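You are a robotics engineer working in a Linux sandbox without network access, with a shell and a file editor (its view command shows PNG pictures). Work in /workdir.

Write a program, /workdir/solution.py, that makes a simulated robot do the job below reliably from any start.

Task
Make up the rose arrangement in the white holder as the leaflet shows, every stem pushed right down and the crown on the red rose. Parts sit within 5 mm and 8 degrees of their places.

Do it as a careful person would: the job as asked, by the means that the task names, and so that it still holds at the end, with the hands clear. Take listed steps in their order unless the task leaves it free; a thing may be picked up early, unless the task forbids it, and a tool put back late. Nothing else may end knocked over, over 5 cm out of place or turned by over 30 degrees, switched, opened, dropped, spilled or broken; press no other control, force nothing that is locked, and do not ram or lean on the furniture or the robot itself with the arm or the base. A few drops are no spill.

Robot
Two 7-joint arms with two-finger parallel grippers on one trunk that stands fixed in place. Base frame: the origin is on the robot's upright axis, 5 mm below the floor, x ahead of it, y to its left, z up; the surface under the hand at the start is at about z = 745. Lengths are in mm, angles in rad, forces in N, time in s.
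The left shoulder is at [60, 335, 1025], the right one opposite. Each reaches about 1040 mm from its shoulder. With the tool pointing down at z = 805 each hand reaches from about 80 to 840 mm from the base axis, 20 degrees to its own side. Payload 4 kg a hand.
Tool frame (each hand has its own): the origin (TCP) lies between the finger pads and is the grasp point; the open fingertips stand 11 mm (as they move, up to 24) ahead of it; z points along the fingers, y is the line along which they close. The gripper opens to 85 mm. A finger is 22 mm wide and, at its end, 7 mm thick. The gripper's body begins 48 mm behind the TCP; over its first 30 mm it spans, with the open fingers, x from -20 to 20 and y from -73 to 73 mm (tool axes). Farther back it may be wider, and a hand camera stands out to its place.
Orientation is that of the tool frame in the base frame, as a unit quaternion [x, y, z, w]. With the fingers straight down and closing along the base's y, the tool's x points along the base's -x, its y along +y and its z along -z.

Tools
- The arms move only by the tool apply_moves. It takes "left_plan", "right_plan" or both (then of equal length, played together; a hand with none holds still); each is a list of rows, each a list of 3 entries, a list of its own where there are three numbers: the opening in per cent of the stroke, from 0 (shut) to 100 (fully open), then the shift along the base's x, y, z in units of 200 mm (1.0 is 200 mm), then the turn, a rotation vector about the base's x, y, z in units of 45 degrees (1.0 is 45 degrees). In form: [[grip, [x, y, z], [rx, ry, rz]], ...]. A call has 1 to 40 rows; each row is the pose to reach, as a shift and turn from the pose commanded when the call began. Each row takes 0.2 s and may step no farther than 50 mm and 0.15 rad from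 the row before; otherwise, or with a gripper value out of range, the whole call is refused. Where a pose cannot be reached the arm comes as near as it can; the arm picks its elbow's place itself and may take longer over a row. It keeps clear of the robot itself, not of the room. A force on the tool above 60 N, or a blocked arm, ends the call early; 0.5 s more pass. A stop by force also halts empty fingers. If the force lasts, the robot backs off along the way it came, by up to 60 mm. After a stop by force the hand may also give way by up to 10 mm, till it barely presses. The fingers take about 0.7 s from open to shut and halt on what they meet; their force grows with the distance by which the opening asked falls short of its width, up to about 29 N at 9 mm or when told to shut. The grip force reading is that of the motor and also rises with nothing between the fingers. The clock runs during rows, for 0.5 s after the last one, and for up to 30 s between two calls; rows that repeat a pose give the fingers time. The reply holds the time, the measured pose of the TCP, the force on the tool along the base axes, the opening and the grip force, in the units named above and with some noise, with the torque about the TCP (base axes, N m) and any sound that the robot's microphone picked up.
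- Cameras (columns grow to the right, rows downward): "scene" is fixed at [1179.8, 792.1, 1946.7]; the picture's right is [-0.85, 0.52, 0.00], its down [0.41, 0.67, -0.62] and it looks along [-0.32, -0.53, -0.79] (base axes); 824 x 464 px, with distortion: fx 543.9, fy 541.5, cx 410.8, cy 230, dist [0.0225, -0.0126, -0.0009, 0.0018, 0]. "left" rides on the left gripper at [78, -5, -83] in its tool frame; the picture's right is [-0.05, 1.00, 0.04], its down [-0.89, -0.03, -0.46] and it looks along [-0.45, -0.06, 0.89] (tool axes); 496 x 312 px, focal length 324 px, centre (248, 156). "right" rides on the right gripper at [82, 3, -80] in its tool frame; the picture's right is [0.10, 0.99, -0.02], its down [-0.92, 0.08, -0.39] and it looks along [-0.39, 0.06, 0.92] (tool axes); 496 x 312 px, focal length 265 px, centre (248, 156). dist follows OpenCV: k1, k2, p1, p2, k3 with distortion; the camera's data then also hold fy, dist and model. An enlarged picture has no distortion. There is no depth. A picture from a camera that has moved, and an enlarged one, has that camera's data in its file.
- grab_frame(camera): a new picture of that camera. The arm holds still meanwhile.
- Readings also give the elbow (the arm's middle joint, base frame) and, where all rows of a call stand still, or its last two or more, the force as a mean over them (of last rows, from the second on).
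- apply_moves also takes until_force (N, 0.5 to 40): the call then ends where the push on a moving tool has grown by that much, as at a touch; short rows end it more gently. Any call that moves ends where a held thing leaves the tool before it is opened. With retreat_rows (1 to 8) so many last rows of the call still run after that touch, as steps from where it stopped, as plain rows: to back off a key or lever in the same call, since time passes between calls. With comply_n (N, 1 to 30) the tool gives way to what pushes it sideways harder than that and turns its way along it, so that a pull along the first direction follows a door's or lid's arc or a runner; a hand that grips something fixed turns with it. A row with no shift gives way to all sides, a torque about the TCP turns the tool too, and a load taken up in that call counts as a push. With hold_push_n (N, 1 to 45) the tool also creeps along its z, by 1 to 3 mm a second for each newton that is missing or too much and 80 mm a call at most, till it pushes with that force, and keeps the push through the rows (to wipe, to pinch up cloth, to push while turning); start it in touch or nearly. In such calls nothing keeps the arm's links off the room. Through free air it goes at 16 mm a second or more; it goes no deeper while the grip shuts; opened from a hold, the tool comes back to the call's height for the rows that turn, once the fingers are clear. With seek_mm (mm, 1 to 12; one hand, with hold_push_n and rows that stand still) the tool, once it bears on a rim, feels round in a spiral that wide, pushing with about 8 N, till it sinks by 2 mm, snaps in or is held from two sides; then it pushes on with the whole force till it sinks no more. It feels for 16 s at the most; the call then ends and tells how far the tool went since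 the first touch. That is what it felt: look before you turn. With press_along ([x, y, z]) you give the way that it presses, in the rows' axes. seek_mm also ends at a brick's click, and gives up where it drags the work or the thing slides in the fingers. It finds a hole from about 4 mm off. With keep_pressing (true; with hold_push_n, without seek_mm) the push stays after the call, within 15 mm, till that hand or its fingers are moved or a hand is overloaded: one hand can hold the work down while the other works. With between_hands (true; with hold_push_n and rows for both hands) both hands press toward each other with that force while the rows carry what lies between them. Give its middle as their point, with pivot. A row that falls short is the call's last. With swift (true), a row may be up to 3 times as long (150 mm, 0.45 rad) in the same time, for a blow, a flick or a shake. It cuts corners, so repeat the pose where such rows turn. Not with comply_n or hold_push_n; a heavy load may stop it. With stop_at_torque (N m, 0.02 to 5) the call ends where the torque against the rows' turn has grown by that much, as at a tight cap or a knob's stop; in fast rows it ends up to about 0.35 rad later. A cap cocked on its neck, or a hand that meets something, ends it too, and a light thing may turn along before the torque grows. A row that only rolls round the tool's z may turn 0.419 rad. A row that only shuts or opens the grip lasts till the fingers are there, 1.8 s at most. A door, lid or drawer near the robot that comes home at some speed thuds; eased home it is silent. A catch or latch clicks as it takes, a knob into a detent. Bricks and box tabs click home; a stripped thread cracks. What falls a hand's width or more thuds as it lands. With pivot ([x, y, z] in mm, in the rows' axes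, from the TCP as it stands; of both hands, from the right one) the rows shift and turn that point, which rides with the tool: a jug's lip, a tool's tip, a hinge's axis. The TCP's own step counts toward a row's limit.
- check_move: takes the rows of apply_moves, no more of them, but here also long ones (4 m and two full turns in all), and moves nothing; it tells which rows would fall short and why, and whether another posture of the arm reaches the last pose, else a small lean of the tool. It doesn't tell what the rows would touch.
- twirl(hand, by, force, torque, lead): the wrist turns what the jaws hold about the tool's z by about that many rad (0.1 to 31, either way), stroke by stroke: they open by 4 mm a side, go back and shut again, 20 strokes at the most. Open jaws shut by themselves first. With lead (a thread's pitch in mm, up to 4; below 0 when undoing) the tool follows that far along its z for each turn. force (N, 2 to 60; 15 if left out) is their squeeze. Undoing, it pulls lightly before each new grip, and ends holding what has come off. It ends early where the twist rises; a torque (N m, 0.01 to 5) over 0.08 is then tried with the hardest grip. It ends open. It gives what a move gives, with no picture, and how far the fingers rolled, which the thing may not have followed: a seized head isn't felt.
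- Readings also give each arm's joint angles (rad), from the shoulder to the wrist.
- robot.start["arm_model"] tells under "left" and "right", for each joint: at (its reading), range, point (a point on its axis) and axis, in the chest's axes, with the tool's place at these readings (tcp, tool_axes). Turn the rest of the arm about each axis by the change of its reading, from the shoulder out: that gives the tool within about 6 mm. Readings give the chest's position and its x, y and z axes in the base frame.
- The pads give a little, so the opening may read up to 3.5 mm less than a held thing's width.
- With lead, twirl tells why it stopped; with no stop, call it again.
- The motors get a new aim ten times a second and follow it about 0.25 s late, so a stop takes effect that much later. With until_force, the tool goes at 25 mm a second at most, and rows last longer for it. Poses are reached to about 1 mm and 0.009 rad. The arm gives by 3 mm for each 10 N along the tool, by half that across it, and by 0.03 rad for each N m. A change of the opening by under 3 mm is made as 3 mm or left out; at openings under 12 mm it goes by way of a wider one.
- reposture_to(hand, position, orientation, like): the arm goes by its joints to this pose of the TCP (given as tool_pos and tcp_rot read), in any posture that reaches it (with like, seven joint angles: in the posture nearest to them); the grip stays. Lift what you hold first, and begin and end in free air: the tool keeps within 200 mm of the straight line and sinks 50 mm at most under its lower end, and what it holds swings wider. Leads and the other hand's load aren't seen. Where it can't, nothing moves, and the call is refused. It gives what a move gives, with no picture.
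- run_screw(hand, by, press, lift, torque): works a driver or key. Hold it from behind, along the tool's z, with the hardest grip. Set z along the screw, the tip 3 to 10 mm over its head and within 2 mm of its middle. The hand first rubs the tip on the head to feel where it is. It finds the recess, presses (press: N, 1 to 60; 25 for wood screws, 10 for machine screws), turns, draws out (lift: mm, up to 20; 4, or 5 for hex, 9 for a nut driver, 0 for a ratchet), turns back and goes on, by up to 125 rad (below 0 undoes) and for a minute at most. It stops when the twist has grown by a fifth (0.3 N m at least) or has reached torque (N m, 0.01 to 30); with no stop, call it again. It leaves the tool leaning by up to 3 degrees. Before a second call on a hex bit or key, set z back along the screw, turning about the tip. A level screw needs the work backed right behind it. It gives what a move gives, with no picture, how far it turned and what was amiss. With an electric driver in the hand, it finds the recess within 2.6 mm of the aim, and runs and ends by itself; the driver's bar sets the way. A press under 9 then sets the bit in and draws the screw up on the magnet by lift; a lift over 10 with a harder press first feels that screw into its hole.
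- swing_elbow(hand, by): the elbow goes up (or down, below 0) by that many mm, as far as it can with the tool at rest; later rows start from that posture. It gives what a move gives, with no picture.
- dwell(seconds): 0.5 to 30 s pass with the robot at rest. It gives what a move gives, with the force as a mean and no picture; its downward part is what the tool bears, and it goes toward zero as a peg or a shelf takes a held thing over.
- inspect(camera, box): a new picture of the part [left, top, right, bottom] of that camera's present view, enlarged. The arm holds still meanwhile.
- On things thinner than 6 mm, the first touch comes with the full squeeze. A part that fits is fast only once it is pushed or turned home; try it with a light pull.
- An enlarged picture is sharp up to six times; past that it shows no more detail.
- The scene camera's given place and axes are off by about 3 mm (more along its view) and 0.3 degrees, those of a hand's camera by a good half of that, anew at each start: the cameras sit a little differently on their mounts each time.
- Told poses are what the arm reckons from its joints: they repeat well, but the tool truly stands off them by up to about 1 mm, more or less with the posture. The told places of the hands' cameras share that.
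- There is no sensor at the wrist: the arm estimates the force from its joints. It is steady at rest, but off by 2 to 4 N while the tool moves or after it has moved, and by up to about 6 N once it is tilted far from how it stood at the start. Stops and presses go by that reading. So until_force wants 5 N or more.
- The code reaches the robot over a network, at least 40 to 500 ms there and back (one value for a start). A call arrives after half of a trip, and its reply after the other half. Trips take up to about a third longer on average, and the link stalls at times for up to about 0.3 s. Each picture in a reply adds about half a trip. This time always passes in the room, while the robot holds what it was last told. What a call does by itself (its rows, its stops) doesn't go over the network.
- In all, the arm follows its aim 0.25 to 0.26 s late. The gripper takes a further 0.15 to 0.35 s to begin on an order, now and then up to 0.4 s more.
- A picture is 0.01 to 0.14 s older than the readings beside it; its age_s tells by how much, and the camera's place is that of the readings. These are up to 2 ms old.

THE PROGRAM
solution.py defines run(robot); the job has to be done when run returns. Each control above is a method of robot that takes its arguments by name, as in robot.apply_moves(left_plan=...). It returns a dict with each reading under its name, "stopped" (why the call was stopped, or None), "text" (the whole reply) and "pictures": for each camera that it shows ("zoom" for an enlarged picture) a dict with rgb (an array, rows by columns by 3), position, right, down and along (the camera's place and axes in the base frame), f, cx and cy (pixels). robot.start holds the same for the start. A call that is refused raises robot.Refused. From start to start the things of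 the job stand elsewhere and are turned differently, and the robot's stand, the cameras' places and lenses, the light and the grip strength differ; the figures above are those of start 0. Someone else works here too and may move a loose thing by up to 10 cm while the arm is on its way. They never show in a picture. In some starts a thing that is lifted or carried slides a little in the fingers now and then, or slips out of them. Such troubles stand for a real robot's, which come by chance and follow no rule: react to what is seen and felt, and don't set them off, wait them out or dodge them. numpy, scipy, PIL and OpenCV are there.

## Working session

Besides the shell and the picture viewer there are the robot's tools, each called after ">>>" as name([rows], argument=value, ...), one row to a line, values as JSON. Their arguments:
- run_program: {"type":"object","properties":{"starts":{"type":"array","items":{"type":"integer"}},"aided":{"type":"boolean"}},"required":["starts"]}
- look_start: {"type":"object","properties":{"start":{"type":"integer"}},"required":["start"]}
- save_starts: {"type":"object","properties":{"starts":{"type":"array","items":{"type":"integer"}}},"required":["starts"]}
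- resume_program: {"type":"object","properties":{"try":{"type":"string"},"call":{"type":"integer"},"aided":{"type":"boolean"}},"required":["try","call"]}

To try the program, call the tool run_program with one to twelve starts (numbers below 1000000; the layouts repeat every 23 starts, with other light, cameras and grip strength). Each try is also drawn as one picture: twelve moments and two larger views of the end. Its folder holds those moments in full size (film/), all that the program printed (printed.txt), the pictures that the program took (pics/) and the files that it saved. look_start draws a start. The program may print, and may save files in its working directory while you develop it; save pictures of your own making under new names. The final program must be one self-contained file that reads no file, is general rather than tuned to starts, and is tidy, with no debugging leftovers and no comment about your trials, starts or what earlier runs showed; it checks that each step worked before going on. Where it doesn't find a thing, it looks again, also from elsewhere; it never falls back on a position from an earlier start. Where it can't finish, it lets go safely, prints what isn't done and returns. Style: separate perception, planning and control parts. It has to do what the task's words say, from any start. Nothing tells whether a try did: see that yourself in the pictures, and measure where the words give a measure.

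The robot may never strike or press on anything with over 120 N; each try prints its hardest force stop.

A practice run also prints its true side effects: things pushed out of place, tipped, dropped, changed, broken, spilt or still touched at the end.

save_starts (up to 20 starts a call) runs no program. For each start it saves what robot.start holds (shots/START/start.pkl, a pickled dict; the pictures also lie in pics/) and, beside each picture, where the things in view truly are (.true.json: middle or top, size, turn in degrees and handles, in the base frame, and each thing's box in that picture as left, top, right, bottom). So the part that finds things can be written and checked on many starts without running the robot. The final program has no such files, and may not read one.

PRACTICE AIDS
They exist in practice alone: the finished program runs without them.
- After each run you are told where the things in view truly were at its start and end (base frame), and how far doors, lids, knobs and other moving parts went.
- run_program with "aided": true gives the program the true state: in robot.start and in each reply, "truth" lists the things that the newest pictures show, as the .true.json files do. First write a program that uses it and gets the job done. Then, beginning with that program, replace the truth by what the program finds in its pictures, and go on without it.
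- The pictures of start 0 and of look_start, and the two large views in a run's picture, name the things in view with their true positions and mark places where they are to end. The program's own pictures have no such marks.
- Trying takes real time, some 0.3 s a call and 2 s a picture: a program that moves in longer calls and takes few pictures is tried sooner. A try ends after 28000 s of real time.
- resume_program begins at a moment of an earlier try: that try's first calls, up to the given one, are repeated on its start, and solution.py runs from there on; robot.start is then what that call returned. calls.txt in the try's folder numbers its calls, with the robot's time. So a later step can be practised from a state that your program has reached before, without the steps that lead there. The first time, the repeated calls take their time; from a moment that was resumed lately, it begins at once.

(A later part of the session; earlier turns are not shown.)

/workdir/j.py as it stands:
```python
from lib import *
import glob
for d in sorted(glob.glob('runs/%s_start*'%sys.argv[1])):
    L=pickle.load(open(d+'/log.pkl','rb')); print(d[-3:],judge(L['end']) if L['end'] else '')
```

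```bash
cd /workdir && cat src/48_grasps.py
```

```text
# ---------------------------------------------------------------- Planning: grasps and transfers

APPROACH = 60.0  # how far a hand comes in along its fingers
DETOUR = 12.0  # the cost of laying a part down to take it again
DROP = 0.6  # how far over its seat a part is let go if pressing it would rock the tall stems
STROKES = 10.3, -5.3, -1.0  # where the crown takes the red rose in turn: right over, back to the near wall, and free


class Grip:
    """A way to take a kind of part, as tool poses in the part's frame that lean by various angles about the closing line.

    The fingertips go a depth past the point, and feel their way on from there if the part may lie flat on something.
    """

    def __init__(self, point, closing, along, depth, width, play, leans, best, turns, seats=True, cost=0.0, feel=0.0):
        leans = np.radians(leans)
        axes = axes_from(along, np.cross(closing, along)) @ turn(np.outer(-leans, [0, 1, 0]))
        self.holds = Pose(point - (fingertip_reach(width) - depth) * axes[..., 2], axes)
        self.costs = cost + 1.5 * np.abs(leans - np.radians(best))
        self.width, self.opening, self.seats, self.feel = width, width + 2 * play, seats, feel
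        self.release = width + min(2 * play, 6 if width > 20 else 12)
        self.spins = upright(np.zeros((1, 3)), circle(turns))


def grips(kind):
    """A positive lean tips the part's lower end towards the hand's camera. Some grips serve only to move a part."""
    x, y = np.eye(3)[:2]
    if isinstance(kind, Frill):
        down, normal = turn(kind.slope * y) @ -UP, turn(kind.slope * y) @ x
        return [Grip(kind.radius * x + kind.middle * UP + low * down, side * normal, down, 22 - low, 4, 12, leans, 0, 36, cost=low / 3)
                for low, leans in ((0, range(-30, 31, 15)), (6, [-75, -60, -45, 45, 60, 75])) for side in (1, -1)]
    if isinstance(kind, Crown):
        return [Grip(0.65 * kind.length * UP, y, -UP, 8, 2 * kind.radius, play, range(-30, 31, 10), 0, 24, cost=cost)
                for play, cost in ((8, 0), (4, 1.5))]
    if isinstance(kind, Butterfly):
        return [Grip(kind.middle * UP, y, -UP, 12, kind.thickness, 9, range(-50, 51, 10), 10, 2),
                Grip((kind.length - 16) * UP, y, -UP, 12, kind.thickness, 9, [-75, -62, 62, 75], 10, 2)] + [
            Grip(height * UP, x, -UP, -6, kind.thickness, 7, [lean - 12, lean, lean + 12], lean, 2, False, cost + (lean < 0), 10)
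            for height, cost in ((kind.stem - 19, 0), (kind.stem - 35, 2), (20, 6)) for lean in (72, -72)]
    head = partial(Grip, kind.middle * UP, y, -UP, 11, kind.thickness)
    square = [head(6.5, range(-65, 76, 10), 18, 36), head(3.5, range(-65, 76, 10), 18, 36, cost=1.5),
              head(5, [*range(-125, -70, 15), *range(80, 126, 15)], 90, 36, False)]
    pinches = [Grip(height * UP, y, -UP, 6, 2 * STEM_RADIUS, play, range(75, 286, 15), 120, 36, False, cost)
               for height, play, cost in ((kind.stem - 18, 8, 1), (kind.stem - 15, 3.5, 3), (12, 3.5, 4))]
    skewed = [Grip(kind.middle * UP, skew @ y, skew @ -UP, 11, kind.thickness, 5, range(-120, 121, 15), 60, 36, False, 4)
              for skew in turn(np.outer([0.5, -0.5, 0.8, -0.8], x))]
    return square + pinches + skewed


def part_balls(kind):
    """A part as balls in its own frame."""
    if isinstance(kind, Frill):
        rings = [(kind.foot + 1, 5, 5, 40), ((kind.foot + kind.radius) / 2, kind.middle / 2, 5, 30), (kind.radius, kind.middle, 5, 40)]
    elif isinstance(kind, Crown):
        rings = [(kind.radius - 7, 5, 5, 10), (kind.radius - 5, kind.length - 5, 5, 10)]
    else:
        rings = [(0, height, STEM_RADIUS, 1) for height in np.linspace(STEM_RADIUS, kind.stem, 8)]
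        if isinstance(kind, Rose):
            rings += [(kind.radius - 12, kind.middle, 12, 8), (0, kind.length - 11, 11, 1)]
        else:
            rings += [(kind.radius - 4, kind.length - 4, 4, 2), (kind.radius - 9, kind.stem + 4, 4, 2)]
    return np.array([(*(out * heading(angle) + height * UP), size) for out, height, size, count in rings for angle in circle(count)])


class Reach:
    """The best tool poses of an arm for each hold: those in reach, with room for the hand on its way in and out."""

    def __init__(self, kinematics, tools, opening, rise, solids, floor, extra=0.0, least=1.2):
        self.tools, self.postures = tools, np.zeros(tools.p.shape[:-1] + (7,))
        self.cost = np.where(tools.z[..., 2] < -0.1, extra, np.inf)
        alive = np.isfinite(self.cost)
        if alive.any():
            options, cost = kinematics.postures(tools[alive])
            for shift in (-APPROACH * tools.z[alive], rise):
                nearby, awkward = kinematics.postures(tools[alive].shifted(shift))
                cost = np.where(np.abs(nearby - options).max(axis=-1) < 1.2, np.maximum(cost, awkward), np.inf)
            self.postures[alive] = options[np.arange(len(cost)), cost.argmin(axis=1)]
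            self.cost[alive] += cost.min(axis=1)
        gaps, balls, back = np.full(self.cost.shape, 6.0), hand_balls(opening), -APPROACH * tools.z
        for shift in (0, back / 4, back / 2, back, rise / 4, rise / 2, rise):
            alive = np.isfinite(self.cost) & (gaps > least)
            gaps[alive] = np.minimum(gaps[alive], clearance(tools.shifted(shift)[alive], balls, solids, floor, 6))
        self.cost += np.where(gaps > least, 6 * ramp(gaps, 6, -1) ** 2, np.inf)
        alive = np.isfinite(self.cost)
        if alive.any():
            self.cost[alive] += np.where(kinematics.forearm_gap(self.postures[alive], solids, floor) > 10, 0, np.inf)


def spun(parts, spins, holds):
    """Tool poses (hold, part and spin) for each hold on each of the parts in each of its like turns."""
    return joined([parts[:, None] @ spins])[None] @ holds[:, None]


def way_out(thing, scene):
    """The shift that lifts a part off its place: straight up unless something overhangs it."""
    if thing.stands:
        return 55 * UP
    ways = np.vstack([UP] + [unit(heading(circle(12)) * lean + UP) for lean in (0.4, 1, 2.5)])
    path = thing.pose.shifted(ways[:, None] * np.linspace(18, 70, 6)[:, None])
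    gaps = clearance(path, part_balls(thing.kind), scene.solids(thing), -np.inf, 4).min(axis=1)
    return 60 * ways[np.argmax(gaps + 2 * ways[:, 2])]


def crown_shifts(lean, tool):
    """Where to take the crown, round the bud, to stand the rose up in its loose hole and to end near the middle.

    Tipping the rose right over drives its tip to the hole's far wall; brought back, it rests almost upright against that wall.
    """
    way = unit(across(tool.x, UP))
    return np.outer(STROKES, way if way @ lean > 0 else -way)


@dataclass
class Pick:
    cost: float
    hand: str
    thing: Thing
    grip: Grip
    tool: Pose
    posture: np.ndarray
    rise: np.ndarray
    direct: bool


def least_costly(picks):
    return min((pick for pick in picks if np.isfinite(pick.cost)), key=lambda pick: pick.cost + 6 * pick.thing.stands, default=None)


@dataclass
class Load:
    """A part in a hand; hold is the tool's pose in the part's frame."""

    kind: object
    grip: Grip
    hold: Pose

    def balls(self):
        balls = part_balls(self.kind)
        return np.column_stack([self.hold.local(balls[:, :3]), balls[:, 3]])


@dataclass
class Put:
    tool: Pose
    posture: np.ndarray
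    place: object = None
    short: float = 0.0


class Planner:
    """Chooses which hand takes which part how, and where it puts it."""

    def __init__(self, scene, kinematics):
        self.scene, self.kinematics = scene, kinematics
        self.failed = {hand: [] for hand in HANDS}

    def _distrust(self, hand, tools):
        """A cost on tool poses like those that have gone wrong."""
        return sum(1.5 * (norm(tools.p - bad.p) < 15) * ramp(dot(tools.x, bad.x) + dot(tools.z, bad.z), 1.6, 2) for bad in self.failed[hand])

    def _seatings(self, hand, kind, grip, holds, in_block=False, least=2.0):
        """Ways to seat a part, which may be let go short of home once its stem is well in; and their (place, short)."""
        scene, spins = self.scene, grip.spins
        shorts = [DROP * (kind in scene.tall)] + [12, 24] * bool(kind.stem)
        choices = [(place, short) for place in scene.open_places(kind) for short in shorts]
        if in_block:
            choices, spins = [(place, 0) for place in scene.block_places()], upright(np.zeros((1, 3)), circle(12))
        seats = joined([scene.seat(place).shifted(short * UP) for place, short in choices])
        choices = [choice for choice in choices for _ in spins.p]
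        tools = spun(seats, spins, holds)
        extra = np.array([(short > DROP) + short / 20 for _, short in choices]) + self._distrust(hand, tools)
        return Reach(self.kinematics[hand], tools, grip.release, 80 * UP, scene.obstacles(), scene.table, extra, least), choices

    def _takings(self, hand, thing, grip, rise):
        tools = spun(thing.pose[None], grip.spins, grip.holds)
        extra = grip.costs[:, None] + self._distrust(hand, tools) + 2 * np.abs(tools.y[..., 2]) * bool(thing.kind.stem)
        return Reach(self.kinematics[hand], tools, grip.opening, rise, self.scene.obstacles(thing), self.scene.table, extra)

    def pick(self, things, hand_costs):
        """The best grasp on one of the things that lets it be seated; failing that, one that lets it be laid down anew."""
        kind, picks = things[0].kind, []
        rises = [way_out(thing, self.scene) for thing in things]
        for grip in grips(kind):
            if any(pick.cost < grip.costs.min() + (1.5 if grip.seats else DETOUR) for pick in picks):
                break
            for hand, hand_cost in hand_costs.items():
                takings = [self._takings(hand, thing, grip, rise) for thing, rise in zip(things, rises)]
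                useful = np.any([np.isfinite(taking.cost).any(axis=1) for taking in takings], axis=0)
                onward = np.full(len(useful), np.inf)
                if grip.seats and useful.any() and self.scene.open_places(kind):
                    onward[useful] = self._seatings(hand, kind, grip, grip.holds[useful])[0].cost.min(axis=1)
                for thing, rise, taking in zip(things, rises, takings):
                    aside = DETOUR * (1 + thing.stands) + 3 * (1 + taking.tools.z[..., 2])
                    cost = taking.cost + np.minimum(onward[:, None], aside) + hand_cost
                    best = np.unravel_index(cost.argmin(), cost.shape)
                    picks.append(Pick(cost[best], hand, thing, grip, taking.tools[best], taking.postures[best], rise,
                                      np.isfinite(onward[best[0]])))
        return least_costly(picks)

    def shove(self, things, hand_costs):
        """A stroke of the fingertips that pushes one of the things out of a tight spot; the pick's rise is the stroke."""
        for height in (-5, 7):
            pick = least_costly(self._shove(thing, way, run_up, height, hand, hand_costs[hand])
                                for thing, way, run_up, hand in product(things, heading(circle(24)), (16, 40, 65), HANDS))
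            if pick:
                return pick

    def _shove(self, thing, way, run_up, height, hand, hand_cost):
        scene, grip = self.scene, Grip(np.zeros(3), [0, 1, 0], -UP, 0, 14, 0, [0], 0, 18)
        solids, part, fingers = scene.obstacles(thing), part_balls(thing.kind), hand_balls(grip.opening)
        strokes = np.outer(range(0, 141, 10), way)
        gaps = clearance(thing.pose.shifted(strokes), part, solids, -np.inf)
        strokes = strokes[np.minimum.accumulate(gaps) > min(0, gaps[0]) - 7]
        slants = turn(np.vstack([np.zeros(3)] + [slant * heading(circle(18)) for slant in (0.25, 0.5, 0.75, 1)]))
        tools = spun(Pose(0 * slants[:, 0], slants), grip.spins, grip.holds)[0].shifted(
            np.r_[thing.middle[:2], max(thing.middle[2] + height, scene.table + 3.5)] - (thing.kind.radius + run_up) * way)
        extra = 2 * np.abs(tools.y @ way) + 2 * tools.z[:, 2] + run_up / 25 + self._distrust(hand, tools) if len(strokes) > 3 else np.inf
        reach = Reach(self.kinematics[hand], tools, grip.opening, 0 * UP, solids + thing.solids(), scene.table, extra + hand_cost)
        some = cheapest(reach.cost, 150) if np.isfinite(reach.cost).any() else [0]
        path = tools[some].shifted((strokes + (run_up - 10) * way)[:, None])
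        clear = np.all([clearance(path.shifted(-back * path.z), fingers, solids, scene.table, 4) > 1.5 for back in (0, 25, 50)], axis=0)
        ends = thing.middle + strokes
        gain = np.minimum(scene.room(ends, thing), 90) + np.minimum(scene.over_table(ends) - 30, 0) - 0.2 * np.abs(norm(strokes) - 70)
        gain -= np.maximum(0, norm(ends - self.kinematics[hand].shoulder) - 850)
        cost = np.where(np.logical_and.accumulate(clear) & (norm(strokes) > 25)[:, None], reach.cost[some] - gain[:, None] / 10, np.inf)
        length, k = np.unravel_index(cost.argmin(), cost.shape)
        return Pick(cost.min(), hand, thing, grip, tools[some[k]], reach.postures[some[k]], strokes[length] + (run_up - 10) * way, False)

    def seat(self, hand, joints, load, in_block=False):
        """Where and how to seat a held part, in the arrangement or in the block."""
        if in_block and not self.scene.block_places():
            return None
        reach, choices = self._seatings(hand, load.kind, load.grip, load.hold[None], in_block, -1)
        cost = reach.cost[0] + 0.15 * norm(reach.postures[0] - joints)
        if np.isfinite(cost).any():
            best = self._best_rest(load.kind, reach.tools[0] @ load.hold.inverse(), np.arange(len(cost)), cost) if in_block else cost.argmin()
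            return Put(reach.tools[0, best], reach.postures[0, best], *choices[best])

    def poke(self, hand, joints, spot):
        """How to bring the shut fingertips down to a spot."""
        grip = Grip(np.zeros(3), heading(0), -UP, 0, 0, 0, range(-30, 31, 10), 0, 1)
        tools = upright(spot[None], circle(12))[None] @ grip.holds[:, None]
        reach = Reach(self.kinematics[hand], tools, 0, 0 * UP, self.scene.obstacles(), self.scene.table, grip.costs[:, None])
        cost = reach.cost + 0.3 * norm(reach.postures - joints) + self._distrust(hand, tools)
        best = np.unravel_index(cost.argmin(), cost.shape)
        return Put(tools[best], reach.postures[best]) if np.isfinite(cost[best]) else None

    def _rests(self, kind):
        """Poses in which a part can be left on free spots of the table, with their costs."""
        scene = self.scene
        spots = grid_around(scene.foot, 450, 45)
        room = scene.room(spots) - kind.radius
        cost = np.where(room > 25, 3 * ramp(room, 80, 25), np.inf) + np.maximum(0, 35 - scene.over_table(spots)) / 8
        chosen = cheapest(np.where(cost < 10, cost, np.inf), 24)
        rests = upright(spots[chosen], circle(12) if kind.stem else [0])
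        cost = np.repeat(cost[chosen], 12 if kind.stem else 1)
        if kind.stem:
            attitudes = product([-35, -17, 0, 15, 30, 47], [0]) if isinstance(kind, Rose) else product([-17, 0, 15], [0, 90])
            raised, rolled = np.radians(list(attitudes)).T
            axes, balls = turn(np.outer(np.pi / 2 + raised, [0, 1, 0])) @ turn(np.outer(rolled, UP)), part_balls(kind)
            sunk = np.max(balls[:, 3] - axes[:, 2] @ balls[:, :3].T, axis=1)
            rests = joined([rests[:, None] @ Pose(np.outer(sunk, UP) - kind.middle * across(axes[..., 2], UP), axes)])
            cost = (cost[:, None] + 6 * np.abs(raised)).ravel()
        return rests, np.where(clearance(rests, part_balls(kind), scene.solids(), -np.inf) > 12, cost, np.inf)

    def _best_rest(self, kind, rests, rest_of, cost):
        """Which of some ways to leave a part in one of the rests is best, counting the way from there to its seat."""
        onward = [(hand, grip, self._seatings(hand, kind, grip, grip.holds)[0].cost.min(axis=1, keepdims=True))
                  for hand in HANDS for grip in grips(kind)[:1 + isinstance(kind, Butterfly)]]
        order, best, lowest = cheapest(cost, len(cost)), None, np.inf
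        for k in order[np.sort(np.unique(rest_of[order], return_index=True)[1])][:120]:
            if cost[k] + 1 > lowest:
                break
            thing = Thing(kind, rests[rest_of[k]])
            total = cost[k] + min(DETOUR, *((self._takings(hand, thing, grip, 60 * UP).cost + rest).min() for hand, grip, rest in onward))
            if total < lowest:
                best, lowest = k, total
        return best

    def lay_down(self, hand, joints, load):
        """Where and how to put a held part on the table so that it can be taken again and seated."""
        kind, grip = load.kind, load.grip
        rests, extra = self._rests(kind)
        tools = spun(rests, grip.spins, load.hold[None])
        extra = np.repeat(extra, len(grip.spins.p)) + 3 * np.abs(tools.y[0, :, 2]) + self._distrust(hand, tools[0])
        usable = np.flatnonzero(np.isfinite(extra) & (tools.z[0, :, 2] < -0.3) & (np.abs(tools.y[0, :, 2]) < 0.45))
        if not len(usable):
            return None
        reach = Reach(self.kinematics[hand], tools[0, usable], grip.opening, 60 * UP, self.scene.obstacles(), self.scene.table - 2, extra[usable])
        cost, rest_of = reach.cost + 0.1 * norm(reach.postures - joints), usable // len(grip.spins.p)
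        best = self._best_rest(kind, rests, rest_of, cost)
        return None if best is None else Put(reach.tools[best], reach.postures[best])

    def station(self, hand, start, put, load, balls, mount, eye):
        """A pose and posture close to a put, where the hand's own camera and an eye see the held part against a plain ground."""
        scene, kinematics, kind = self.scene, self.kinematics[hand], load.kind
        ring = np.vstack([np.zeros(3)] + [radius * heading(circle(18)) for radius in (90, 140, 190)])
        home = (put.tool @ load.hold.inverse()).p
        middle = home + 40 * UP if isinstance(put.place, tuple) else scene.holder.top
        tips = np.vstack([middle + ring + height * UP for height in (50, 90, 130)])
        tools = put.tool.shifted(tips - home)
        options, cost = kinematics.postures(tools)
        cost = cost + 0.5 * norm(options - put.posture)
        postures, cost = options[np.arange(len(tips)), cost.argmin(axis=1)], cost.min(axis=1)
        cost += np.where(clearance(tools, balls, scene.obstacles(), scene.table) > 22, 0, np.inf)
        cost += 6 * ramp(scene.over_table(tips), 50, -40) + (norm(tools.p - put.tool.p) + 0.3 * norm(tools.p - start.p)) / 200
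        marks = tips + np.array([0, 0.4 * kind.length])[:, None, None] * UP
        if kind.tone != LIGHT:
            alike = solids_of(thing for thing in scene.fixtures + scene.loose if kind.tone == WARM or thing is not scene.block)
            for eyes, weight in (((tools @ mount).p, 3), (eye, 1)):
                cost += weight * np.mean(~backdrop_is_free(eyes, marks, scene.holder.solids()), axis=0)
                cost += weight * np.mean(~backdrop_is_free(eyes, marks, alike), axis=0) / 3
        for k in cheapest(cost, 40):
            cost[k] -= 1.5 * sight_is_free(eye, marks[:, k], kinematics.solids(postures[k], 5)).all()
        best = cost.argmin()
        return (tools[best], postures[best]) if np.isfinite(cost[best]) else (put.tool.shifted(130 * UP), put.posture)
```

```bash
cd /workdir && cat src/40_kin.py src/60_arm.py; cat k.sh l.sh v.py tc.py
```

```text
# ---------------------------------------------------------------- Planning: the arms' reach and routes

def fingertip_reach(opening):
    """How far the fingertips stand ahead of the TCP."""
    return np.sqrt(57.5 ** 2 - (opening / 2 - 5.7) ** 2) - 33


def hand_balls(opening):
    """The gripper, its camera and the wrist as balls in the tool frame."""
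    tip, face = fingertip_reach(opening), opening / 2
    knuckle, outer = np.array([face + 7.5, tip - 44.5]), np.array([face + 25.5, tip - 51])
    crank = np.array([56 + 0.08 * opening, -63 - 0.28 * opening])
    finger = [(x, face + 3.7, z, 4.2) for x in (-7.5, 0, 7.5) for z in np.linspace(tip - 3.5, tip - 35, 6)]
    finger += [(x, *yz, 7) for x in (-7, 7) for yz in [(face + 11, tip - 37), (face + 18, tip - 45)]]
    finger += [(x, *yz, 7.5) for x in (-7, 7) for yz in np.linspace(outer, crank, 4)]
    finger += [(x, *yz, 7) for x in (-13, 0, 13) for yz in np.linspace(knuckle, [13, -77], 5)[:-1]]
    body = [(0, y, z, 17) for y, z in ((0, -64), (-22, -78), (22, -78), (0, -90))]
    body += [(22 * np.cos(a), 22 * np.sin(a), -112, 17) for a in np.arange(6) * np.pi / 3]
    body += [(0, 0, z, r) for z, r in ((-140, 41), (-180, 41), (-220, 43), (-265, 48), (-310, 55))]
    body += [(-45, y, z, 15) for y in (-8, 8) for z in (-93, -111)]
    body += [(82, 0, -97, 22), (55, 0, -110, 11)]
    body += [(x, y, -149, 16) for x in (48, 68) for y in (-35, -12, 12, 35)]
    return np.vstack([finger, np.multiply(finger, [1, -1, 1, 1]), np.add(body, [0, 0, 0, 5])])


class Kinematics:
    """One arm as a ball shoulder, a hinged elbow and a ball wrist."""

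    SWIVELS = np.radians([0, -20, 20, -40, 40, -60, 60, -80, 80])
    COLUMN = 290  # the height of the column under each shoulder
    TRUNK = [Rod(np.array(a, float), np.array(b, float), radius) for a, b, radius in (
        ((-65, 0, 700), (-65, 0, 1600), 45), ((-10, -70, 1620), (-10, 70, 1620), 150), ((10, -420, 660), (10, 420, 660), 150))]

    def __init__(self, model, chest):
        points = np.array(model["point"] + [model["tcp"]], float)
        axes = unit(np.array(model["axis"], float))
        tool = np.array(model["tool_axes"], float).T
        for j, reading in enumerate(model["at"]):
            back = turn(-reading * axes[j])
            points[j + 1:] = (points[j + 1:] - points[j]) @ back.T + points[j]
            axes[j + 1:] = axes[j + 1:] @ back.T
            tool = back @ tool
        frame = axes_from(points[7] - points[5], np.cross(axes[1], points[7] - points[5]))
        self.signs = np.sign([axes[j] @ frame[:, 2 - j % 2] for j in range(7)])
        heights = (points - points[0]) @ frame[:, 2]
        self.upper, self.fore, self.hand = np.diff(heights[[1, 3, 5, 7]])
        self.shoulder = chest.point(*(points[0] + heights[1] * frame[:, 2]))
        self.frame = chest.r @ frame
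        self.tool = frame.T @ tool
        self.limits = np.array(model["range"], float)
        self.side, opposite = np.sign(self.shoulder[1]), self.shoulder * [1, -1, 1]
        self.body = self.TRUNK + [Rod(opposite - self.COLUMN * UP, opposite + self.upper * UP, 75)]

    @staticmethod
    def _euler(r):
        """z-y-z angles of rotation matrices, the middle one positive."""
        first = np.arctan2(r[..., 1, 2], r[..., 0, 2])
        last = np.arctan2(r[..., 2, 1], -r[..., 2, 0])
        return first, np.arccos(np.clip(r[..., 2, 2], -1, 1)), last

    def forward(self, joints):
        """Tool pose, elbow and wrist for joint angles (..., 7)."""
        angles = np.asarray(joints, float) * self.signs
        r, frames = self.frame, []
        for j in range(7):
            r = r @ turn(angles[..., j, None] * np.eye(3)[2 - j % 2])
            frames.append(r)
        elbow = self.shoulder + self.upper * frames[1][..., 2]
        wrist = elbow + self.fore * frames[3][..., 2]
        return Pose(wrist + self.hand * r[..., 2], r @ self.tool), elbow, wrist

    def postures(self, pose):
        """Joint angles (..., swivel, 7) for tool poses, and how awkward each is (inf: out of range)."""
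        flange = pose.r @ self.tool.T
        span = pose.p - self.hand * flange[..., 2] - self.shoulder
        length = norm(span)[..., None]
        line = unit(span)[..., None, :]
        top = unit(across(UP, line))
        out = np.cos(self.SWIVELS)[:, None] * top + np.sin(self.SWIVELS)[:, None] * np.cross(top, line)
        lift = np.arccos(np.clip((self.upper ** 2 + length ** 2 - self.fore ** 2) / (2 * self.upper * length), -1, 1))
        bend = np.arccos(np.clip((length ** 2 - self.upper ** 2 - self.fore ** 2) / (2 * self.upper * self.fore), -1, 1))
        hinge = np.cross(out, line)

        def link(angle):
            z = np.cos(angle)[..., None] * line + np.sin(angle)[..., None] * out
            return np.stack([np.cross(hinge, z), hinge, z], axis=-1)

        shoulder = self._euler(self.frame.T @ link(lift))
        wrist = self._euler(np.swapaxes(link(lift - bend), -1, -2) @ flange[..., None, :, :])
        behind = np.abs(shoulder[2]) > np.pi / 2 + 0.4
        shoulder = (wrap(shoulder[0] + np.pi * behind), np.where(behind, -1, 1) * shoulder[1],
                    wrap(shoulder[2] + np.pi * behind))
        joints = np.stack([*shoulder, bend + 0 * wrist[0], *wrist], axis=-1) * self.signs
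        room = np.minimum(joints - self.limits[:, 0], self.limits[:, 1] - joints)
        room[..., 3] = np.minimum(room[..., 3], joints[..., 3] - 0.25)
        room[..., 5] = np.minimum(room[..., 5], np.abs(joints[..., 5]) - 0.1)
        inward = np.maximum(0, -self.side * self.SWIVELS)
        cost = 0.5 * self.SWIVELS ** 2 + inward ** 2 + 6 * np.sum(np.maximum(0, 0.5 - room) ** 2, axis=-1)
        elbow = self.shoulder + self.upper * link(lift)[..., 2]
        return joints, np.where((room.min(axis=-1) > 0.1) & (norm(elbow[..., :2]) > 170), cost, np.inf)

    def solids(self, joints, spare):
        """The arm in a posture as an obstacle."""
        tool, elbow, wrist = self.forward(joints)
        rods = [(self.shoulder, elbow, 48), (elbow, wrist, 45), (wrist, tool.point(0, 0, -110), 45),
                (tool.point(0, -50, -60), tool.point(0, 50, -60), 20), (tool.point(0, -20, -10), tool.point(0, 20, -10), 22),
                (tool.point(62, 0, -150), tool.point(80, 0, -97), 32)]
        return [Rod(a, b, radius + spare) for a, b, radius in rods]

    def forearm_gap(self, joints, solids, floor):
        _, elbow, wrist = self.forward(joints)
        balls = np.array([(0, 0, z, 55) for z in np.linspace(0, self.fore, 6)])
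        return clearance(Pose(wrist, axes_from(elbow - wrist)), balls, solids + self.body, floor)

    def gap(self, joints, balls, solids, floor):
        """How far the arm, with balls that ride on its tool, keeps from the solids, the floor and the robot itself."""
        tool, elbow, _ = self.forward(joints)
        upper_arm = np.array([(0, 0, z, 55) for z in np.linspace(0, self.upper - 100, 5)])
        column = Rod(self.shoulder, self.shoulder - self.COLUMN * UP, 60)
        folded = segment_distance(tool.place(balls[:, :3]), self.shoulder, elbow[..., None, :]) - balls[:, 3] - 60
        return np.min([clearance(tool, balls, solids + self.body + [column], floor), folded.min(axis=-1),
                       clearance(Pose(elbow, axes_from(self.shoulder - elbow)), upper_arm, solids + self.body, -np.inf),
                       self.forearm_gap(joints, solids, floor)], axis=0)


# ---------------------------------------------------------------- Control: the arms and the cameras

class Trouble(Exception):
    """A step didn't go as planned."""


class NoWay(Trouble):
    """An arm can't get to a pose; nothing has been touched."""


class Arm:
    """Moves one arm and keeps its latest readings."""

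    ROW_TURN, MOST_ROWS = 0.14, 40

    def __init__(self, robot, hand, readings):
        self.robot, self.hand, self.readings = robot, hand, readings
        chest = Pose(readings["chest position"], np.array(readings["chest axes"]).T)
        self.kinematics, self.mounting = Kinematics(readings["arm_model"][hand], chest), Mounting()
        self.opening, self.load = min(self.width, 85.0), None

    def _read(self, name):
        return np.array(self.readings[f"{self.hand}_{name}"], float)

    pose = property(lambda self: Pose(self._read("tool_pos") + self.mounting.drift, Rotation.from_quat(self._read("tcp_rot")).as_matrix()))
    joints = property(lambda self: self._read("joint angles"))
    width = property(lambda self: float(self._read("width")))
    balls = property(lambda self: np.vstack([hand_balls(self.width)] + ([self.load.balls()] if self.load else [])))
    part = property(lambda self: self.pose @ self.load.hold.inverse())

    def _note(self, reply):
        """Takes in a reply; gives why the call was stopped, if it was."""
        self.readings.update({key: value for key, value in reply.items() if key != "pictures"})
        if self.load and self.width < 0.8:
            name, self.load = self.load.kind.name, None
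            raise Trouble(f"the {name} has slipped out of the {self.hand} hand")
        return reply["stopped"]

    def _rows(self, goal, step, least=1):
        """Rows that lead straight to a pose in steps that the robot takes."""
        shift, twist = goal.p - self.pose.p, turn_between(self.pose.r, goal.r)
        count = int(np.clip(np.ceil(max(norm(shift) / step, norm(twist) / self.ROW_TURN)), least, self.MOST_ROWS))
        return {f"{self.hand}_plan": [[self.opening / 0.85, (share * shift / 200).tolist(), (share * twist / (np.pi / 4)).tolist()]
                                      for share in np.arange(1, count + 1) / count]}

    def _move(self, **order):
        try:
            return self._note(self.robot.apply_moves(**order))
        except self.robot.Refused as refusal:
            raise NoWay(f"the {self.hand} arm's move was refused: {refusal}") from None

    def _in_reach(self, rows):
        with suppress(self.robot.Refused):
            return "fall short" not in self.robot.check_move(**rows)["text"]

    def grip(self, opening):
        self.opening = float(np.clip(opening, 0, 85))
        self.load = None if opening else self.load
        self._move(**self._rows(self.pose, 1, 3))

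    def let_go(self, opening):
        self.grip(opening)
        self.line(self.pose.shifted(-APPROACH * self.pose.z), 8)

    def push(self, goal, step, force):
        """Goes straight towards a pose till it meets that force, and doesn't stay pressing; gives how far short it is."""
        rows = self._rows(goal, step)
        if not self._in_reach(rows):
            raise NoWay(f"a pose is out of the {self.hand} arm's reach")
        stopped = self._move(**rows, until_force=force)
        short = goal.p - self.pose.p
        if stopped and self.load:
            self.grip(0)
        elif not stopped and norm(short) > 2:
            self.line(self.pose.shifted(-0.85 * short), 2)
        return norm(short)

    def line(self, goal, step=20.0):
        """Goes straight through free air, as near to a pose as the arm can."""
        if norm(goal.p - self.pose.p) > 0.3 or norm(turn_between(self.pose.r, goal.r)) > 0.006:
            self._unhindered(self._move(**self._rows(goal, step)))

    def _unhindered(self, stopped):
        if stopped:
            if self.load:
                self.grip(0)
            raise Trouble(f"the {self.hand} arm was stopped on its way: {stopped}")

    def _swing(self, posture, goal=None, halvings=2):
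        """Goes by the joints to a posture; in halves, if the robot won't go in one."""
        pose = goal or self.kinematics.forward(posture)[0]
        try:
            self._unhindered(self._note(self.robot.reposture_to(
                hand=self.hand, position=(pose.p - self.mounting.drift).tolist(),
                orientation=Rotation.from_matrix(pose.r).as_quat().tolist(), like=posture.tolist())))
        except self.robot.Refused as refusal:
            if not halvings:
                raise NoWay(f"the {self.hand} arm can't change its posture: {refusal}") from None
            self._swing((self.joints + posture) / 2, None, halvings - 1)
            self._swing(posture, goal, halvings - 1)

    def travel(self, goal, posture, solids, floor):
        """Draws back into the open, goes round the solids and comes in to a pose, in about the given posture."""
        router = Router(self.kinematics, self.balls, solids, floor)
        self.line(router.open_air(self.pose, self.joints)[0])
        over, posture = router.open_air(goal, posture)
        stops = router.route(self.joints, posture) if router.gaps(posture[None]) > 5 else None
        if stops is None:
            raise NoWay(f"there is no clear way for the {self.hand} arm")
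        for stop in stops[:-1]:
            self._swing(stop)
        self._swing(posture, over)
        if norm(self.pose.p - over.p) > 6 or norm(turn_between(self.pose.r, over.r)) > 0.05:
            raise NoWay(f"the {self.hand} arm fell short on its way")
        if norm(goal.p - over.p) > 1 and self.push(goal, 5, 10) > 4:
            raise Trouble(f"the {self.hand} hand met something on its way")
#!/bin/bash
# k.sh RUN: compact troubles per start
for d in runs/$1_start*; do echo "== ${d##*start}: picks $(grep -c PICK $d/log.txt) lay $(grep -c LAY $d/log.txt) held $(grep -c ' held ' $d/log.txt) unsure $(grep -c ' held . False' $d/log.txt) $(tail -1 $d/printed.txt | cut -c1-60)"
grep "!\|STOP\|REFUSED\|SHOVE\|PRESS\|Traceback\|CHECK.*False\|holder False\| cm \| high \| turned " $d/log.txt | sed -E 's/^\[ *[0-9]+\| *[0-9]+\|c([0-9]+)\|(p[0-9]+)\] +/\1 \2 /' | tr -s ' ' | uniq -f2 | cut -c1-${2:-130} | head -${3:-8}; done
#!/bin/bash
# l.sh RUN_START c0 c1 : log lines between calls
f=runs/${1/_/_start}/log.txt
sed -E 's/^\[ *[0-9]+\| *[0-9]+\|c([0-9]+)\|(p[0-9]+)\] +/\1 \2 /' $f | awk -v a=$2 -v b=$3 '$1>=a && $1<=b' | uniq | tr -s ' ' | cut -c1-${4:-210}
from lib import *
R=Run(sys.argv[1]); I=[j for a in sys.argv[2:] for j in (range(int(a.split('-')[0]),int(a.split('-')[1])+1) if '-' in a else [int(a)])]
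show([label(fitw(bgr(R.view(i)),*((496,330) if len(I)<10 else (400,260))),'%d %s %s'%(i,R.view(i).camera,R.view(i).tag)) for i in I],3 if len(I)<10 else 4)
"""tc.py RUN c0 c1 hand names..: truth per call"""
from lib import *
R=Run(sys.argv[1]); a,b=int(sys.argv[2]),int(sys.argv[3]); h=sys.argv[4]
for c in R.L['calls']:
    if a<=c['c']<=b and h+'_tool_pos' in c['rd'] and c['n'] in('apply_moves','reposture_to'):
        rd=c['rd']; p=np.array(rd[h+'_tool_pos']); M=Rotation.from_quat(rd[h+'_tcp_rot']).as_matrix(); o=[]
        for n in sys.argv[5:]:
            T=[t for t in c['truth'] or [] if n in t['name']]
            if T: t=min(T,key=lambda t:norm(t['centre']-p)); o.append('%s%s t%d'%(n[:2],np.array(t['centre']).astype(int),t['tilt']))
        print(c['c'],'/'.join(c['by'][:2]),p,'z',M[:,2].round(2),'x',M[:,0].round(2),'w',rd[h+'_width'],'F',rd[h+'_ft_force'],*o)
```

```bash
cd /workdir && ./l.sh 029_140 100 130 200 | head -40; python3 tc.py 029_140 110 122 left frill holder cream | head -20;  python3 tc.py 029_140 110 122 right frill holder cream | head -20; ls runs/029_start140 runs/029_start140/film
```

```text
100 p36 seat (5, 0.0)
104 p38 held 2 False 1.8/1.0 tip moved [-0.3 -1.2 1.5] swung 1.7 ERR [-1.4 -3.1 1.3] tilt 1.6/2
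107 p39 held 3 True 0.8/0.4 tip moved [-1. -1.2 5.4] swung 2.0 ERR [-0.3 0.3 -1. ] tilt 1.9/2
109 p39 seat (3, 0.0)
114 p41 holder True [653.1 286. 844.3] 2.6 ([653.0, 287.0], 123.0)
118 p41 STOP stopped in row 17 (left hand): the force on the tool changed by as much as was asked; the commanded pose now lies on the row's line, as far along as the tool got [('heard', 'thud')]
119 p41 shut 45.1
119 p41 push left 24.2 F [ 1.6 -1.5 -0.4] w 45.1
125 p43 holder False [653.1 286. 844.3] 2.6 ([669.0, 285.0], 134.0)
127 p45 holder False [653.1 286. 844.3] 2.6 ([669.0, 285.0], 134.0)
130 p47 holder False [653.1 286. 844.3] 2.6 ([669.0, 285.0], 134.0)
110 _swing/travel [619.5 323.5 950.7] z [ 0.51  0.46 -0.73] x [-0.56 -0.47 -0.68] w 43.7 F [-0.4, 2.2, -0.6] fr[651 287 847] t0 ho[653 287 794] t0 cr[626 330 920] t1
112 push/travel [618.8 323.4 937.5] z [ 0.51  0.46 -0.72] x [-0.55 -0.47 -0.69] w 43.7 F [0.2, 2.2, -0.2] fr[651 287 847] t0 ho[653 287 794] t0 cr[625 330 907] t0
115 line/_insert [618.5 322.8 928.6] z [ 0.51  0.47 -0.72] x [-0.55 -0.47 -0.69] w 43.7 F [1.0, 2.2, 0.3] fr[651 287 847] t0 ho[653 287 794] t0 cr[625 330 897] t0
116 line/_insert [618.4 323.8 925.4] z [ 0.5   0.46 -0.73] x [-0.55 -0.48 -0.68] w 43.7 F [1.0, 1.7, -0.1] fr[651 287 847] t0 ho[653 287 794] t0 cr[625 330 894] t1
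118 push/_insert [619.4 320.9 900.2] z [ 0.52  0.46 -0.72] x [-0.55 -0.47 -0.69] w 45.1 F [1.0, -0.4, 0.4] fr[593 344 863] t13 ho[669 285 794] t0 cr[631 327 866] t9
119 grip/push [619.5 321.  900.3] z [ 0.51  0.46 -0.73] x [-0.55 -0.47 -0.69] w 45.1 F [1.6, -1.5, -0.4] fr[593 344 863] t14 ho[669 285 794] t0 cr[631 327 867] t9
120 grip/let_go [618.2 322.6 900.3] z [ 0.51  0.46 -0.72] x [-0.55 -0.47 -0.69] w 50.0 F [0.3, 1.3, -0.7] fr[595 343 863] t14 ho[669 285 794] t0 cr[630 327 864] t9
121 line/let_go [587.3 295.3 944. ] z [ 0.51  0.46 -0.72] x [-0.55 -0.47 -0.69] w 50.0 F [0.3, 1.2, -0.7] fr[595 324 836] t47 ho[669 285 794] t0 cr[632 324 844] t4
122 grip/aim [587.5 295.6 942.8] z [ 0.51  0.46 -0.72] x [-0.55 -0.47 -0.69] w 14.1 F [0.7, 1.4, -0.9] fr[595 324 834] t49 ho[669 285 794] t0 cr[632 324 844] t4
110 _swing/travel [ 306.9 -617.9 1135. ] z [-0.  0. -1.] x [ 0.65 -0.76 -0.  ] w 13.7 F [2.0, 0.3, -0.1] fr[651 287 847] t0 ho[653 287 794] t0 cr[ 578 -118  794] t2
112 push/travel [ 306.9 -618.  1135. ] z [-0.  0. -1.] x [ 0.65 -0.76 -0.  ] w 13.7 F [2.1, 0.2, -0.1] fr[651 287 847] t0 ho[653 287 794] t0 cr[ 578 -118  794] t2
115 line/_insert [ 306.9 -617.9 1135. ] z [-0.  0. -1.] x [ 0.65 -0.76 -0.  ] w 13.7 F [2.1, 0.3, -0.1] fr[651 287 847] t0 ho[653 287 794] t0 cr[ 578 -118  794] t2
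116 line/_insert [ 306.9 -617.9 1135. ] z [-0.  0. -1.] x [ 0.65 -0.76 -0.  ] w 13.7 F [2.1, 0.4, -0.1] fr[651 287 847] t0 ho[653 287 794] t0 cr[ 578 -118  794] t2
118 push/_insert [ 306.9 -618.  1135. ] z [-0.  0. -1.] x [ 0.65 -0.76 -0.  ] w 13.7 F [0.7, 0.3, 0.3] fr[593 344 863] t13 ho[669 285 794] t0 cr[ 578 -118  794] t2
119 grip/push [ 306.9 -618.  1134.9] z [-0.  0. -1.] x [ 0.65 -0.76 -0.  ] w 13.7 F [0.6, 0.4, 0.2] fr[593 344 863] t14 ho[669 285 794] t0 cr[ 578 -118  794] t2
120 grip/let_go [ 306.9 -618.  1135. ] z [-0.  0. -1.] x [ 0.65 -0.76 -0.  ] w 13.7 F [0.7, 0.4, 0.1] fr[595 343 863] t14 ho[669 285 794] t0 cr[ 578 -118  794] t2
121 line/let_go [ 306.8 -618.  1135. ] z [-0.  0. -1.] x [ 0.65 -0.76 -0.  ] w 13.7 F [0.6, 0.3, 0.2] fr[595 324 836] t47 ho[669 285 794] t0 cr[ 578 -118  794] t2
122 grip/aim [ 306.9 -618.  1135. ] z [-0.  0. -1.] x [ 0.65 -0.76 -0.  ] w 13.7 F [0.6, 0.3, 0.2] fr[595 324 834] t49 ho[669 285 794] t0 cr[ 578 -118  794] t2
runs/029_start140:
calls.txt
film
film.png
log.pkl
log.txt
pics
printed.txt
solution.py

runs/029_start140/film:
00_0s.png
01_40s.png
02_80s.png
03_112s.png
04_185s.png
05_266s.png
06_372s.png
07_501s.png
08_690s.png
09_806s.png
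10_935s.png
11_994s.png
```

```bash
cd /workdir && cat src/20_scene.py; python3 j.py 029 2>&1 | head -30
```

```text
# ---------------------------------------------------------------- Perception: what is where

class Scene:
    """All that is known of the things on the table, and which places of the arrangement are filled.

    A place is "frill", "crown", the number of a hole in the foam, or the coordinates of a hole in the block.
    """

    EXTENT = 520
    ROBOT_PLACE = [(x, y, 0) for x, reach in ((-200, 760), (150, 760), (420, 560)) for y in (-reach, reach)]

    def __init__(self, holder):
        self.holder, self.leaflet, self.block = holder, None, None
        self.loose, self.seated, self.unchecked, self.phantoms, self.surveyed = [], {}, [], [], False
        self.ground = holder.top + 70 * heading(circle(8))
        self.size_up()

    def size_up(self):
        """The kinds of part at the holder's scale, and the leaflet's steps with the places that each fills."""
        scale = self.holder.scale
        self.frill, self.cream, self.red = Frill(scale), Rose("cream", scale), Rose("red", scale)
        self.butterfly, self.crown = Butterfly(scale), Crown(scale)
        self.steps = {self.frill: ["frill"], self.cream: Holder.RING, self.red: Holder.CENTRE,
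                      self.butterfly: Holder.OUTER, self.crown: ["crown"]}

    tall = property(lambda self: (self.butterfly, self.crown))
    table = property(lambda self: self.holder.table)
    foot = property(lambda self: np.r_[self.holder.top[:2], self.table])
    fixtures = property(lambda self: [thing for thing in (self.leaflet, self.block) if thing] + list(self.seated.values()))

    def solids(self, without=None):
        return self.holder.solids() + solids_of(thing for thing in self.fixtures + self.loose if thing is not without)

    def obstacles(self, without=None):
        """The solids, and the unknown room beyond the robot's place and the things."""
        return self.solids(without) + [Fence(np.vstack([self.ground, self.ROBOT_PLACE]), 150)]

    def open_places(self, kind):
        return [place for place in self.steps[kind] if place not in self.seated]

    def block_places(self):
        """The holes of the block that have room round them."""
        holes = [tuple(bottom) for bottom in self.block.kind.bottoms] if self.block else []
        column = np.outer([35, 70, 115], UP)
        return [hole for hole in holes if distance_to(self.solids(self.block), self.seat(hole).p + column).min() > 35]

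    def next_kind(self):
        return next((kind for kind in self.steps if self.open_places(kind)), None)

    def spares(self, kind):
        return [thing for thing in self.loose if thing.kind is kind]

    def lacking(self, kind):
        return len(self.open_places(kind)) - len(self.spares(kind))

    def book(self, thing, place):
        """Notes that a part has been put into a place."""
        thing.stands, thing.clarity = True, 1.0
        if isinstance(place, tuple):
            self.loose.append(thing)
        else:
            self.seated[place] = thing
            self.forget(thing)

    def forget(self, thing):
        """Notes that a part may have moved: a loose one has to be found anew, a seated one checked."""
        self.loose = [known for known in self.loose if known is not thing]
        self.unchecked = [place for place, known in self.seated.items() if known is thing or place in self.unchecked]

    def unseat(self, place):
        thing = self.seated.pop(place)
        self.forget(thing)
        return thing

    def shortfalls(self):
        """What is missing from the arrangement or doesn't sit as it should, in words."""
        words = [f"{len(self.open_places(kind))} x {kind.name} not placed" for kind in self.steps if self.open_places(kind)]
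        return words + [f"a {thing.kind.name} isn't seen to sit true" for place, thing in self.seated.items()
                        if place in self.unchecked or norm(self.offset(place, thing.kind.length / 2)) > 5 or self.turned(place) > 8]

    def seat(self, place):
        """The pose that a part has when it is home in that place."""
        holder = self.holder
        if place == "frill":
            return Pose(self.foot + holder.DISH * holder.scale * UP, np.eye(3))
        if place == "crown":
            return self.seat(Holder.CENTRE[0]).shifted((self.red.length - self.red.bud) * UP)
        if isinstance(place, tuple):
            return Pose(self.block.pose.point(*place), np.eye(3))
        return Pose(holder.holes[place] - holder.DEPTH * holder.scale * UP, turn((holder.ANGLES[place] + holder.yaw + np.pi / 2) * UP))

    def mouth(self, place):
        """Where a part first meets its place, as a shift from its seat. The crown meets a rose that may lean."""
        if place == "crown":
            return self.seated[Holder.CENTRE[0]].pose.point(0, 0, self.red.length) - self.seat(place).p
        depth = Block.DEPTH if isinstance(place, tuple) else Holder.HEIGHT - Holder.DISH if place == "frill" else Holder.DEPTH
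        return depth * self.holder.scale * UP

    def offset(self, place, height):
        """How far a point on the axis of a seated part is from where it belongs."""
        return self.seated[place].pose.point(0, 0, height) - self.seat(place).point(0, 0, height)

    def turned(self, place):
        """By how many degrees a seated part is turned wrong."""
        pose = self.seated[place].pose
        twist = wrap(bearing(pose.x) - bearing(self.seat(place).x), np.pi) * (place in Holder.OUTER)
        return np.degrees(np.hypot(twist, angle_between(pose.z, UP)))

    def flaw(self, place):
        """What should be put right about a seated part, if anything. The tall parts may lean too far in their loose holes."""
        kind = self.seated[place].kind
        off = self.offset(place, kind.middle)
        flaws = {"high": off[2] > 4, "leaning": kind in self.tall and norm(off[:2]) > 3.8, "turned": self.turned(place) > 7}
        return next((flaw for flaw in flaws if flaws[flaw]), None)

    def room(self, spots, without=None):
        """How far it is from the air over spots of the table to the nearest solid."""
        return np.min([distance_to(self.solids(without), across(spots, UP) + (self.table + height) * UP) for height in (20, 70, 120)], axis=0)

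    def over_table(self, points):
        """How far points are inside the part of the table on which things have been seen to stand."""
        return Fence(self.ground, 0).distance(points)

    def find_fixtures(self, views):
        """Finds the leaflet and the block. One that is known counts as moved only if two pictures say so."""
        def latest(old, new):
            moved = old and new and np.sum(np.diff(support(old.kind.match, views, joined([old.pose, new.pose]))) > 0.15) > 1
            return new if moved or not old else old

        self.leaflet = latest(self.leaflet, find_leaflet(views, Leaflet(self.table), self.foot))
        block = latest(self.block, find_block(views, Block(self.holder.scale), self.foot, self.EXTENT))
        if block is not self.block:
            self.block, self.loose = block, [thing for thing in self.loose if not thing.stands]
            self.ground = np.vstack([self.ground, block.pose.place(heading(circle(8)) * block.kind.half)])
        if self.leaflet:
            self.ground = np.vstack([self.ground, self.leaflet.pose.p])

    def take_stock(self, views):
        """Finds all that isn't seated, keeping in mind what these pictures miss; tells whether nothing is lacking."""
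        foot, roses = self.foot, [self.cream, self.red]
        self.find_fixtures(views)
        earlier, self.loose = self.loose, []
        self.admit(find_standing(views, self.block, roses, self.butterfly) if self.block else [])
        if self.lacking(self.frill):
            self.admit([find_frill(views, self.frill, foot, self.EXTENT)])
        views = [view.copy() for view in views]
        if self.leaflet:
            self.leaflet.kind.blank(views, self.leaflet.pose)
        self.admit([thing for thing in earlier if thing.stands])
        if self.lacking(self.crown):
            self.admit([find_crown(views, self.crown, foot, self.EXTENT, self.solids() + solids_of(self.phantoms))])
        for kinds in (roses, [self.butterfly]):
            count = sum(self.lacking(kind) for kind in kinds)
            if count:
                self.admit(find_loose(views, kinds, count + 1, foot, self.EXTENT + 150, self.solids()))
        self.admit(earlier)
        self.ground, self.surveyed = thinned(np.vstack([self.ground] + [thing.middle for thing in self.loose]), 10), True
        return self.leaflet and self.block and not any(self.lacking(kind) for kind in self.steps)

    def admit(self, things):
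        """Adds parts that aren't known yet, keeping the clearest where there are more than the set has left."""
        known = self.loose + self.phantoms
        new = [thing for thing in things if thing and not any(thing.is_like(rival) for rival in known)]
        ranked, self.loose = sorted(self.loose + new, key=lambda thing: -thing.clarity), []
        for thing in ranked:
            if self.lacking(thing.kind) > 0:
                self.loose.append(thing)

    def track_holder(self, views):
        """Follows the holder, which may have been nudged or moved; tells whether its place is sure."""
        holder, frill = self.holder, self.seated.get("frill")
        before, trial = Pose(holder.top, turn(holder.yaw * UP)), copy.copy(holder)
        empty = [number for number in range(len(holder.holes)) if number not in self.seated]

        def sighted(reach, swing, least):
            every = [Sighting(view, trial, reach, swing, empty) for view in views if empty]
            return sorted((sighting for sighting in every if len(sighting.numbers) >= least), key=lambda sighting: -len(sighting.numbers))

        rim, sightings = None, sighted(7, 0.12, 5) or sighted(130, np.pi / 3, 7 if frill else 6)
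        if frill and not sightings:
            rim = fit(self.frill, views, frill.pose, [2, 2, 0], 0)
            rim = rim if rim.clarity > 0.4 else find_frill(views, self.frill, frill.pose.p, 150)
            if rim is None:
                return False
            moved = norm(rim.pose.p - frill.pose.p) > 5
            trial.top = holder.top + rim.pose.p - frill.pose.p
            sightings = sighted(7, np.pi if moved else 0.12, min(len(empty), 2 + moved))
            if moved and empty and not sightings:
                return False
            holder.top = fit(holder, views, upright(grid_around(trial.top, 4.5, 1.5)), [1, 1, 0], 0,
                             penalty=lambda poses: 0.001 * norm(poses.p - trial.top) ** 2).pose.p
        if sightings:
            follow_holder(holder, sightings)
        motion = Pose(holder.top, turn(holder.yaw * UP)) @ before.inverse()
        for thing in self.seated.values():
            thing.pose = rim.pose if rim and thing is frill else motion @ thing.pose
        return bool(frill or sightings)

    def check_place(self, views, kind, place):
        """Books a part as seated, and how it sits, if two pictures show it in its place; tells whether they do."""
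        seat = self.seat(place)
        if kind.stem:
            thing = fit_standing(views, kind, seat, loosely=True)
        else:
            thing = fit(kind, views, upright(grid_around(seat.p, 8, 2)), 1.5, 0.03, penalty=lambda poses: angle_between(poses.z, UP) ** 2)
        if kind is self.crown:
            thing = fit_pearls(views, kind, thing.pose)
        thing.stands = thing.second > (0.4 if isinstance(kind, Rose) else 0.2) and thing.best > 0.45
        if thing.stands:
            self.seated[place], self.unchecked = thing, [due for due in self.unchecked if due != place]
        return thing.stands
129 fri0.1/0 cre1.4/3 cre1.3/0 cre0.3/0 cre0.3/0 cre1.9/3 cre1.5/2 red1.0/0 but3.2/1y2 but0.7/0y0 but1.1/0y0 cro1.4/0
130 fri2.2/0 cre0.9/0 cre0.9/0 cre1.5/2 cre2.1/4 cre1.6/3 cre1.9/2 red1.0/0 but0.6/0y1 but1.4/1y0 but0.6/1y-2 cro2.0/0
Traceback (most recent call last):
  File "/workdir/j.py", line 4, in <module>
    L=pickle.load(open(d+'/log.pkl','rb')); print(d[-3:],judge(L['end']) if L['end'] else '')
                  ~~~~^^^^^^^^^^^^^^^^^^^
FileNotFoundError: [Errno 2] No such file or directory: 'runs/029_start131/log.pkl'
```

```bash
cd /workdir && sed -i "s|    L=pickle.load|    if not os.path.exists(d+'/log.pkl'): continue\n    L=pickle.load|" j.py && sed -i '1s/^/import os\n/' j.py && python3 j.py 029 2>&1 | head -30; python3 v.py 029_140 37-45; sed -n 112,122p runs/029_start140/calls.txt | cut -c1-200
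```

```text
129 fri0.1/0 cre1.4/3 cre1.3/0 cre0.3/0 cre0.3/0 cre1.9/3 cre1.5/2 red1.0/0 but3.2/1y2 but0.7/0y0 but1.1/0y0 cro1.4/0
130 fri2.2/0 cre0.9/0 cre0.9/0 cre1.5/2 cre2.1/4 cre1.6/3 cre1.9/2 red1.0/0 but0.6/0y1 but1.4/1y0 but0.6/1y-2 cro2.0/0
132 fri1.4/0 cre1.9/3 cre1.5/2 cre2.0/3 cre2.0/3 cre1.4/3 cre2.5/3 red1.0/0 but1.1/0y-1 but0.6/0y1 but0.5/1y-1 cro0.2/0
133 fri1.4/0 cre1.8/2 cre1.3/0 cre1.2/0 cre1.0/2 cre1.2/2 cre1.6/0 red1.0/0 but1.0/0y3 but1.3/0y1 but1.4/0y1 cro1.0/0
134 fri2.2/0 cre1.7/2 cre0.9/0 cre1.2/3 cre2.7/3 cre1.5/0 cre1.2/0 red1.4/1 but1.2/0y1 but1.1/0y-3 but0.9/0y0 cro1.4/1
135 fri1.4/0 cre0.7/0 cre1.5/3 cre1.5/0 cre1.2/4 cre2.0/2 cre1.8/3 red1.6/1 but4.0/2y-1 but1.5/0y0 but1.1/0y0 cro1.0/1
136 fri0.0/0 cre0.4/0 cre1.6/0 cre1.6/2 cre0.7/0 cre1.1/0 cre1.1/0 red2.2/2 but4.2/2y-2 but1.0/1y0 but1.4/0y-2 cro4.1/2
137 fri2.1/0 cre1.5/3 cre1.7/4 cre2.1/2 cre1.0/2 cre0.5/0 cre1.0/0 red2.2/4 but1.2/0y0 but1.3/0y0 but0.8/0y0 cro6.4/4
138 fri1.4/0 cre1.6/3 cre1.1/0 cre2.1/4 cre1.2/3 cre1.6/3 cre1.4/3 red1.1/2 but1.5/0y0 but0.6/0y0 but0.7/1y-1 cro2.1/2
139 fri2.2/0 cre1.9/3 cre1.0/0 cre1.7/2 cre1.4/0 cre0.6/0 cre1.5/0 red1.4/0 but1.4/0y-1 but0.6/0y-1 but1.7/1y0 cro1.4/0
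140 
112 268.0 s apply_moves
113 268.2 s grab_frame
114 268.5 s inspect
115 269.8 s apply_moves
116 270.8 s apply_moves
117 271.0 s check_move
118 275.1 s apply_moves
119 276.4 s apply_moves
120 278.1 s apply_moves
121 280.6 s apply_moves
122 282.6 s apply_moves
```

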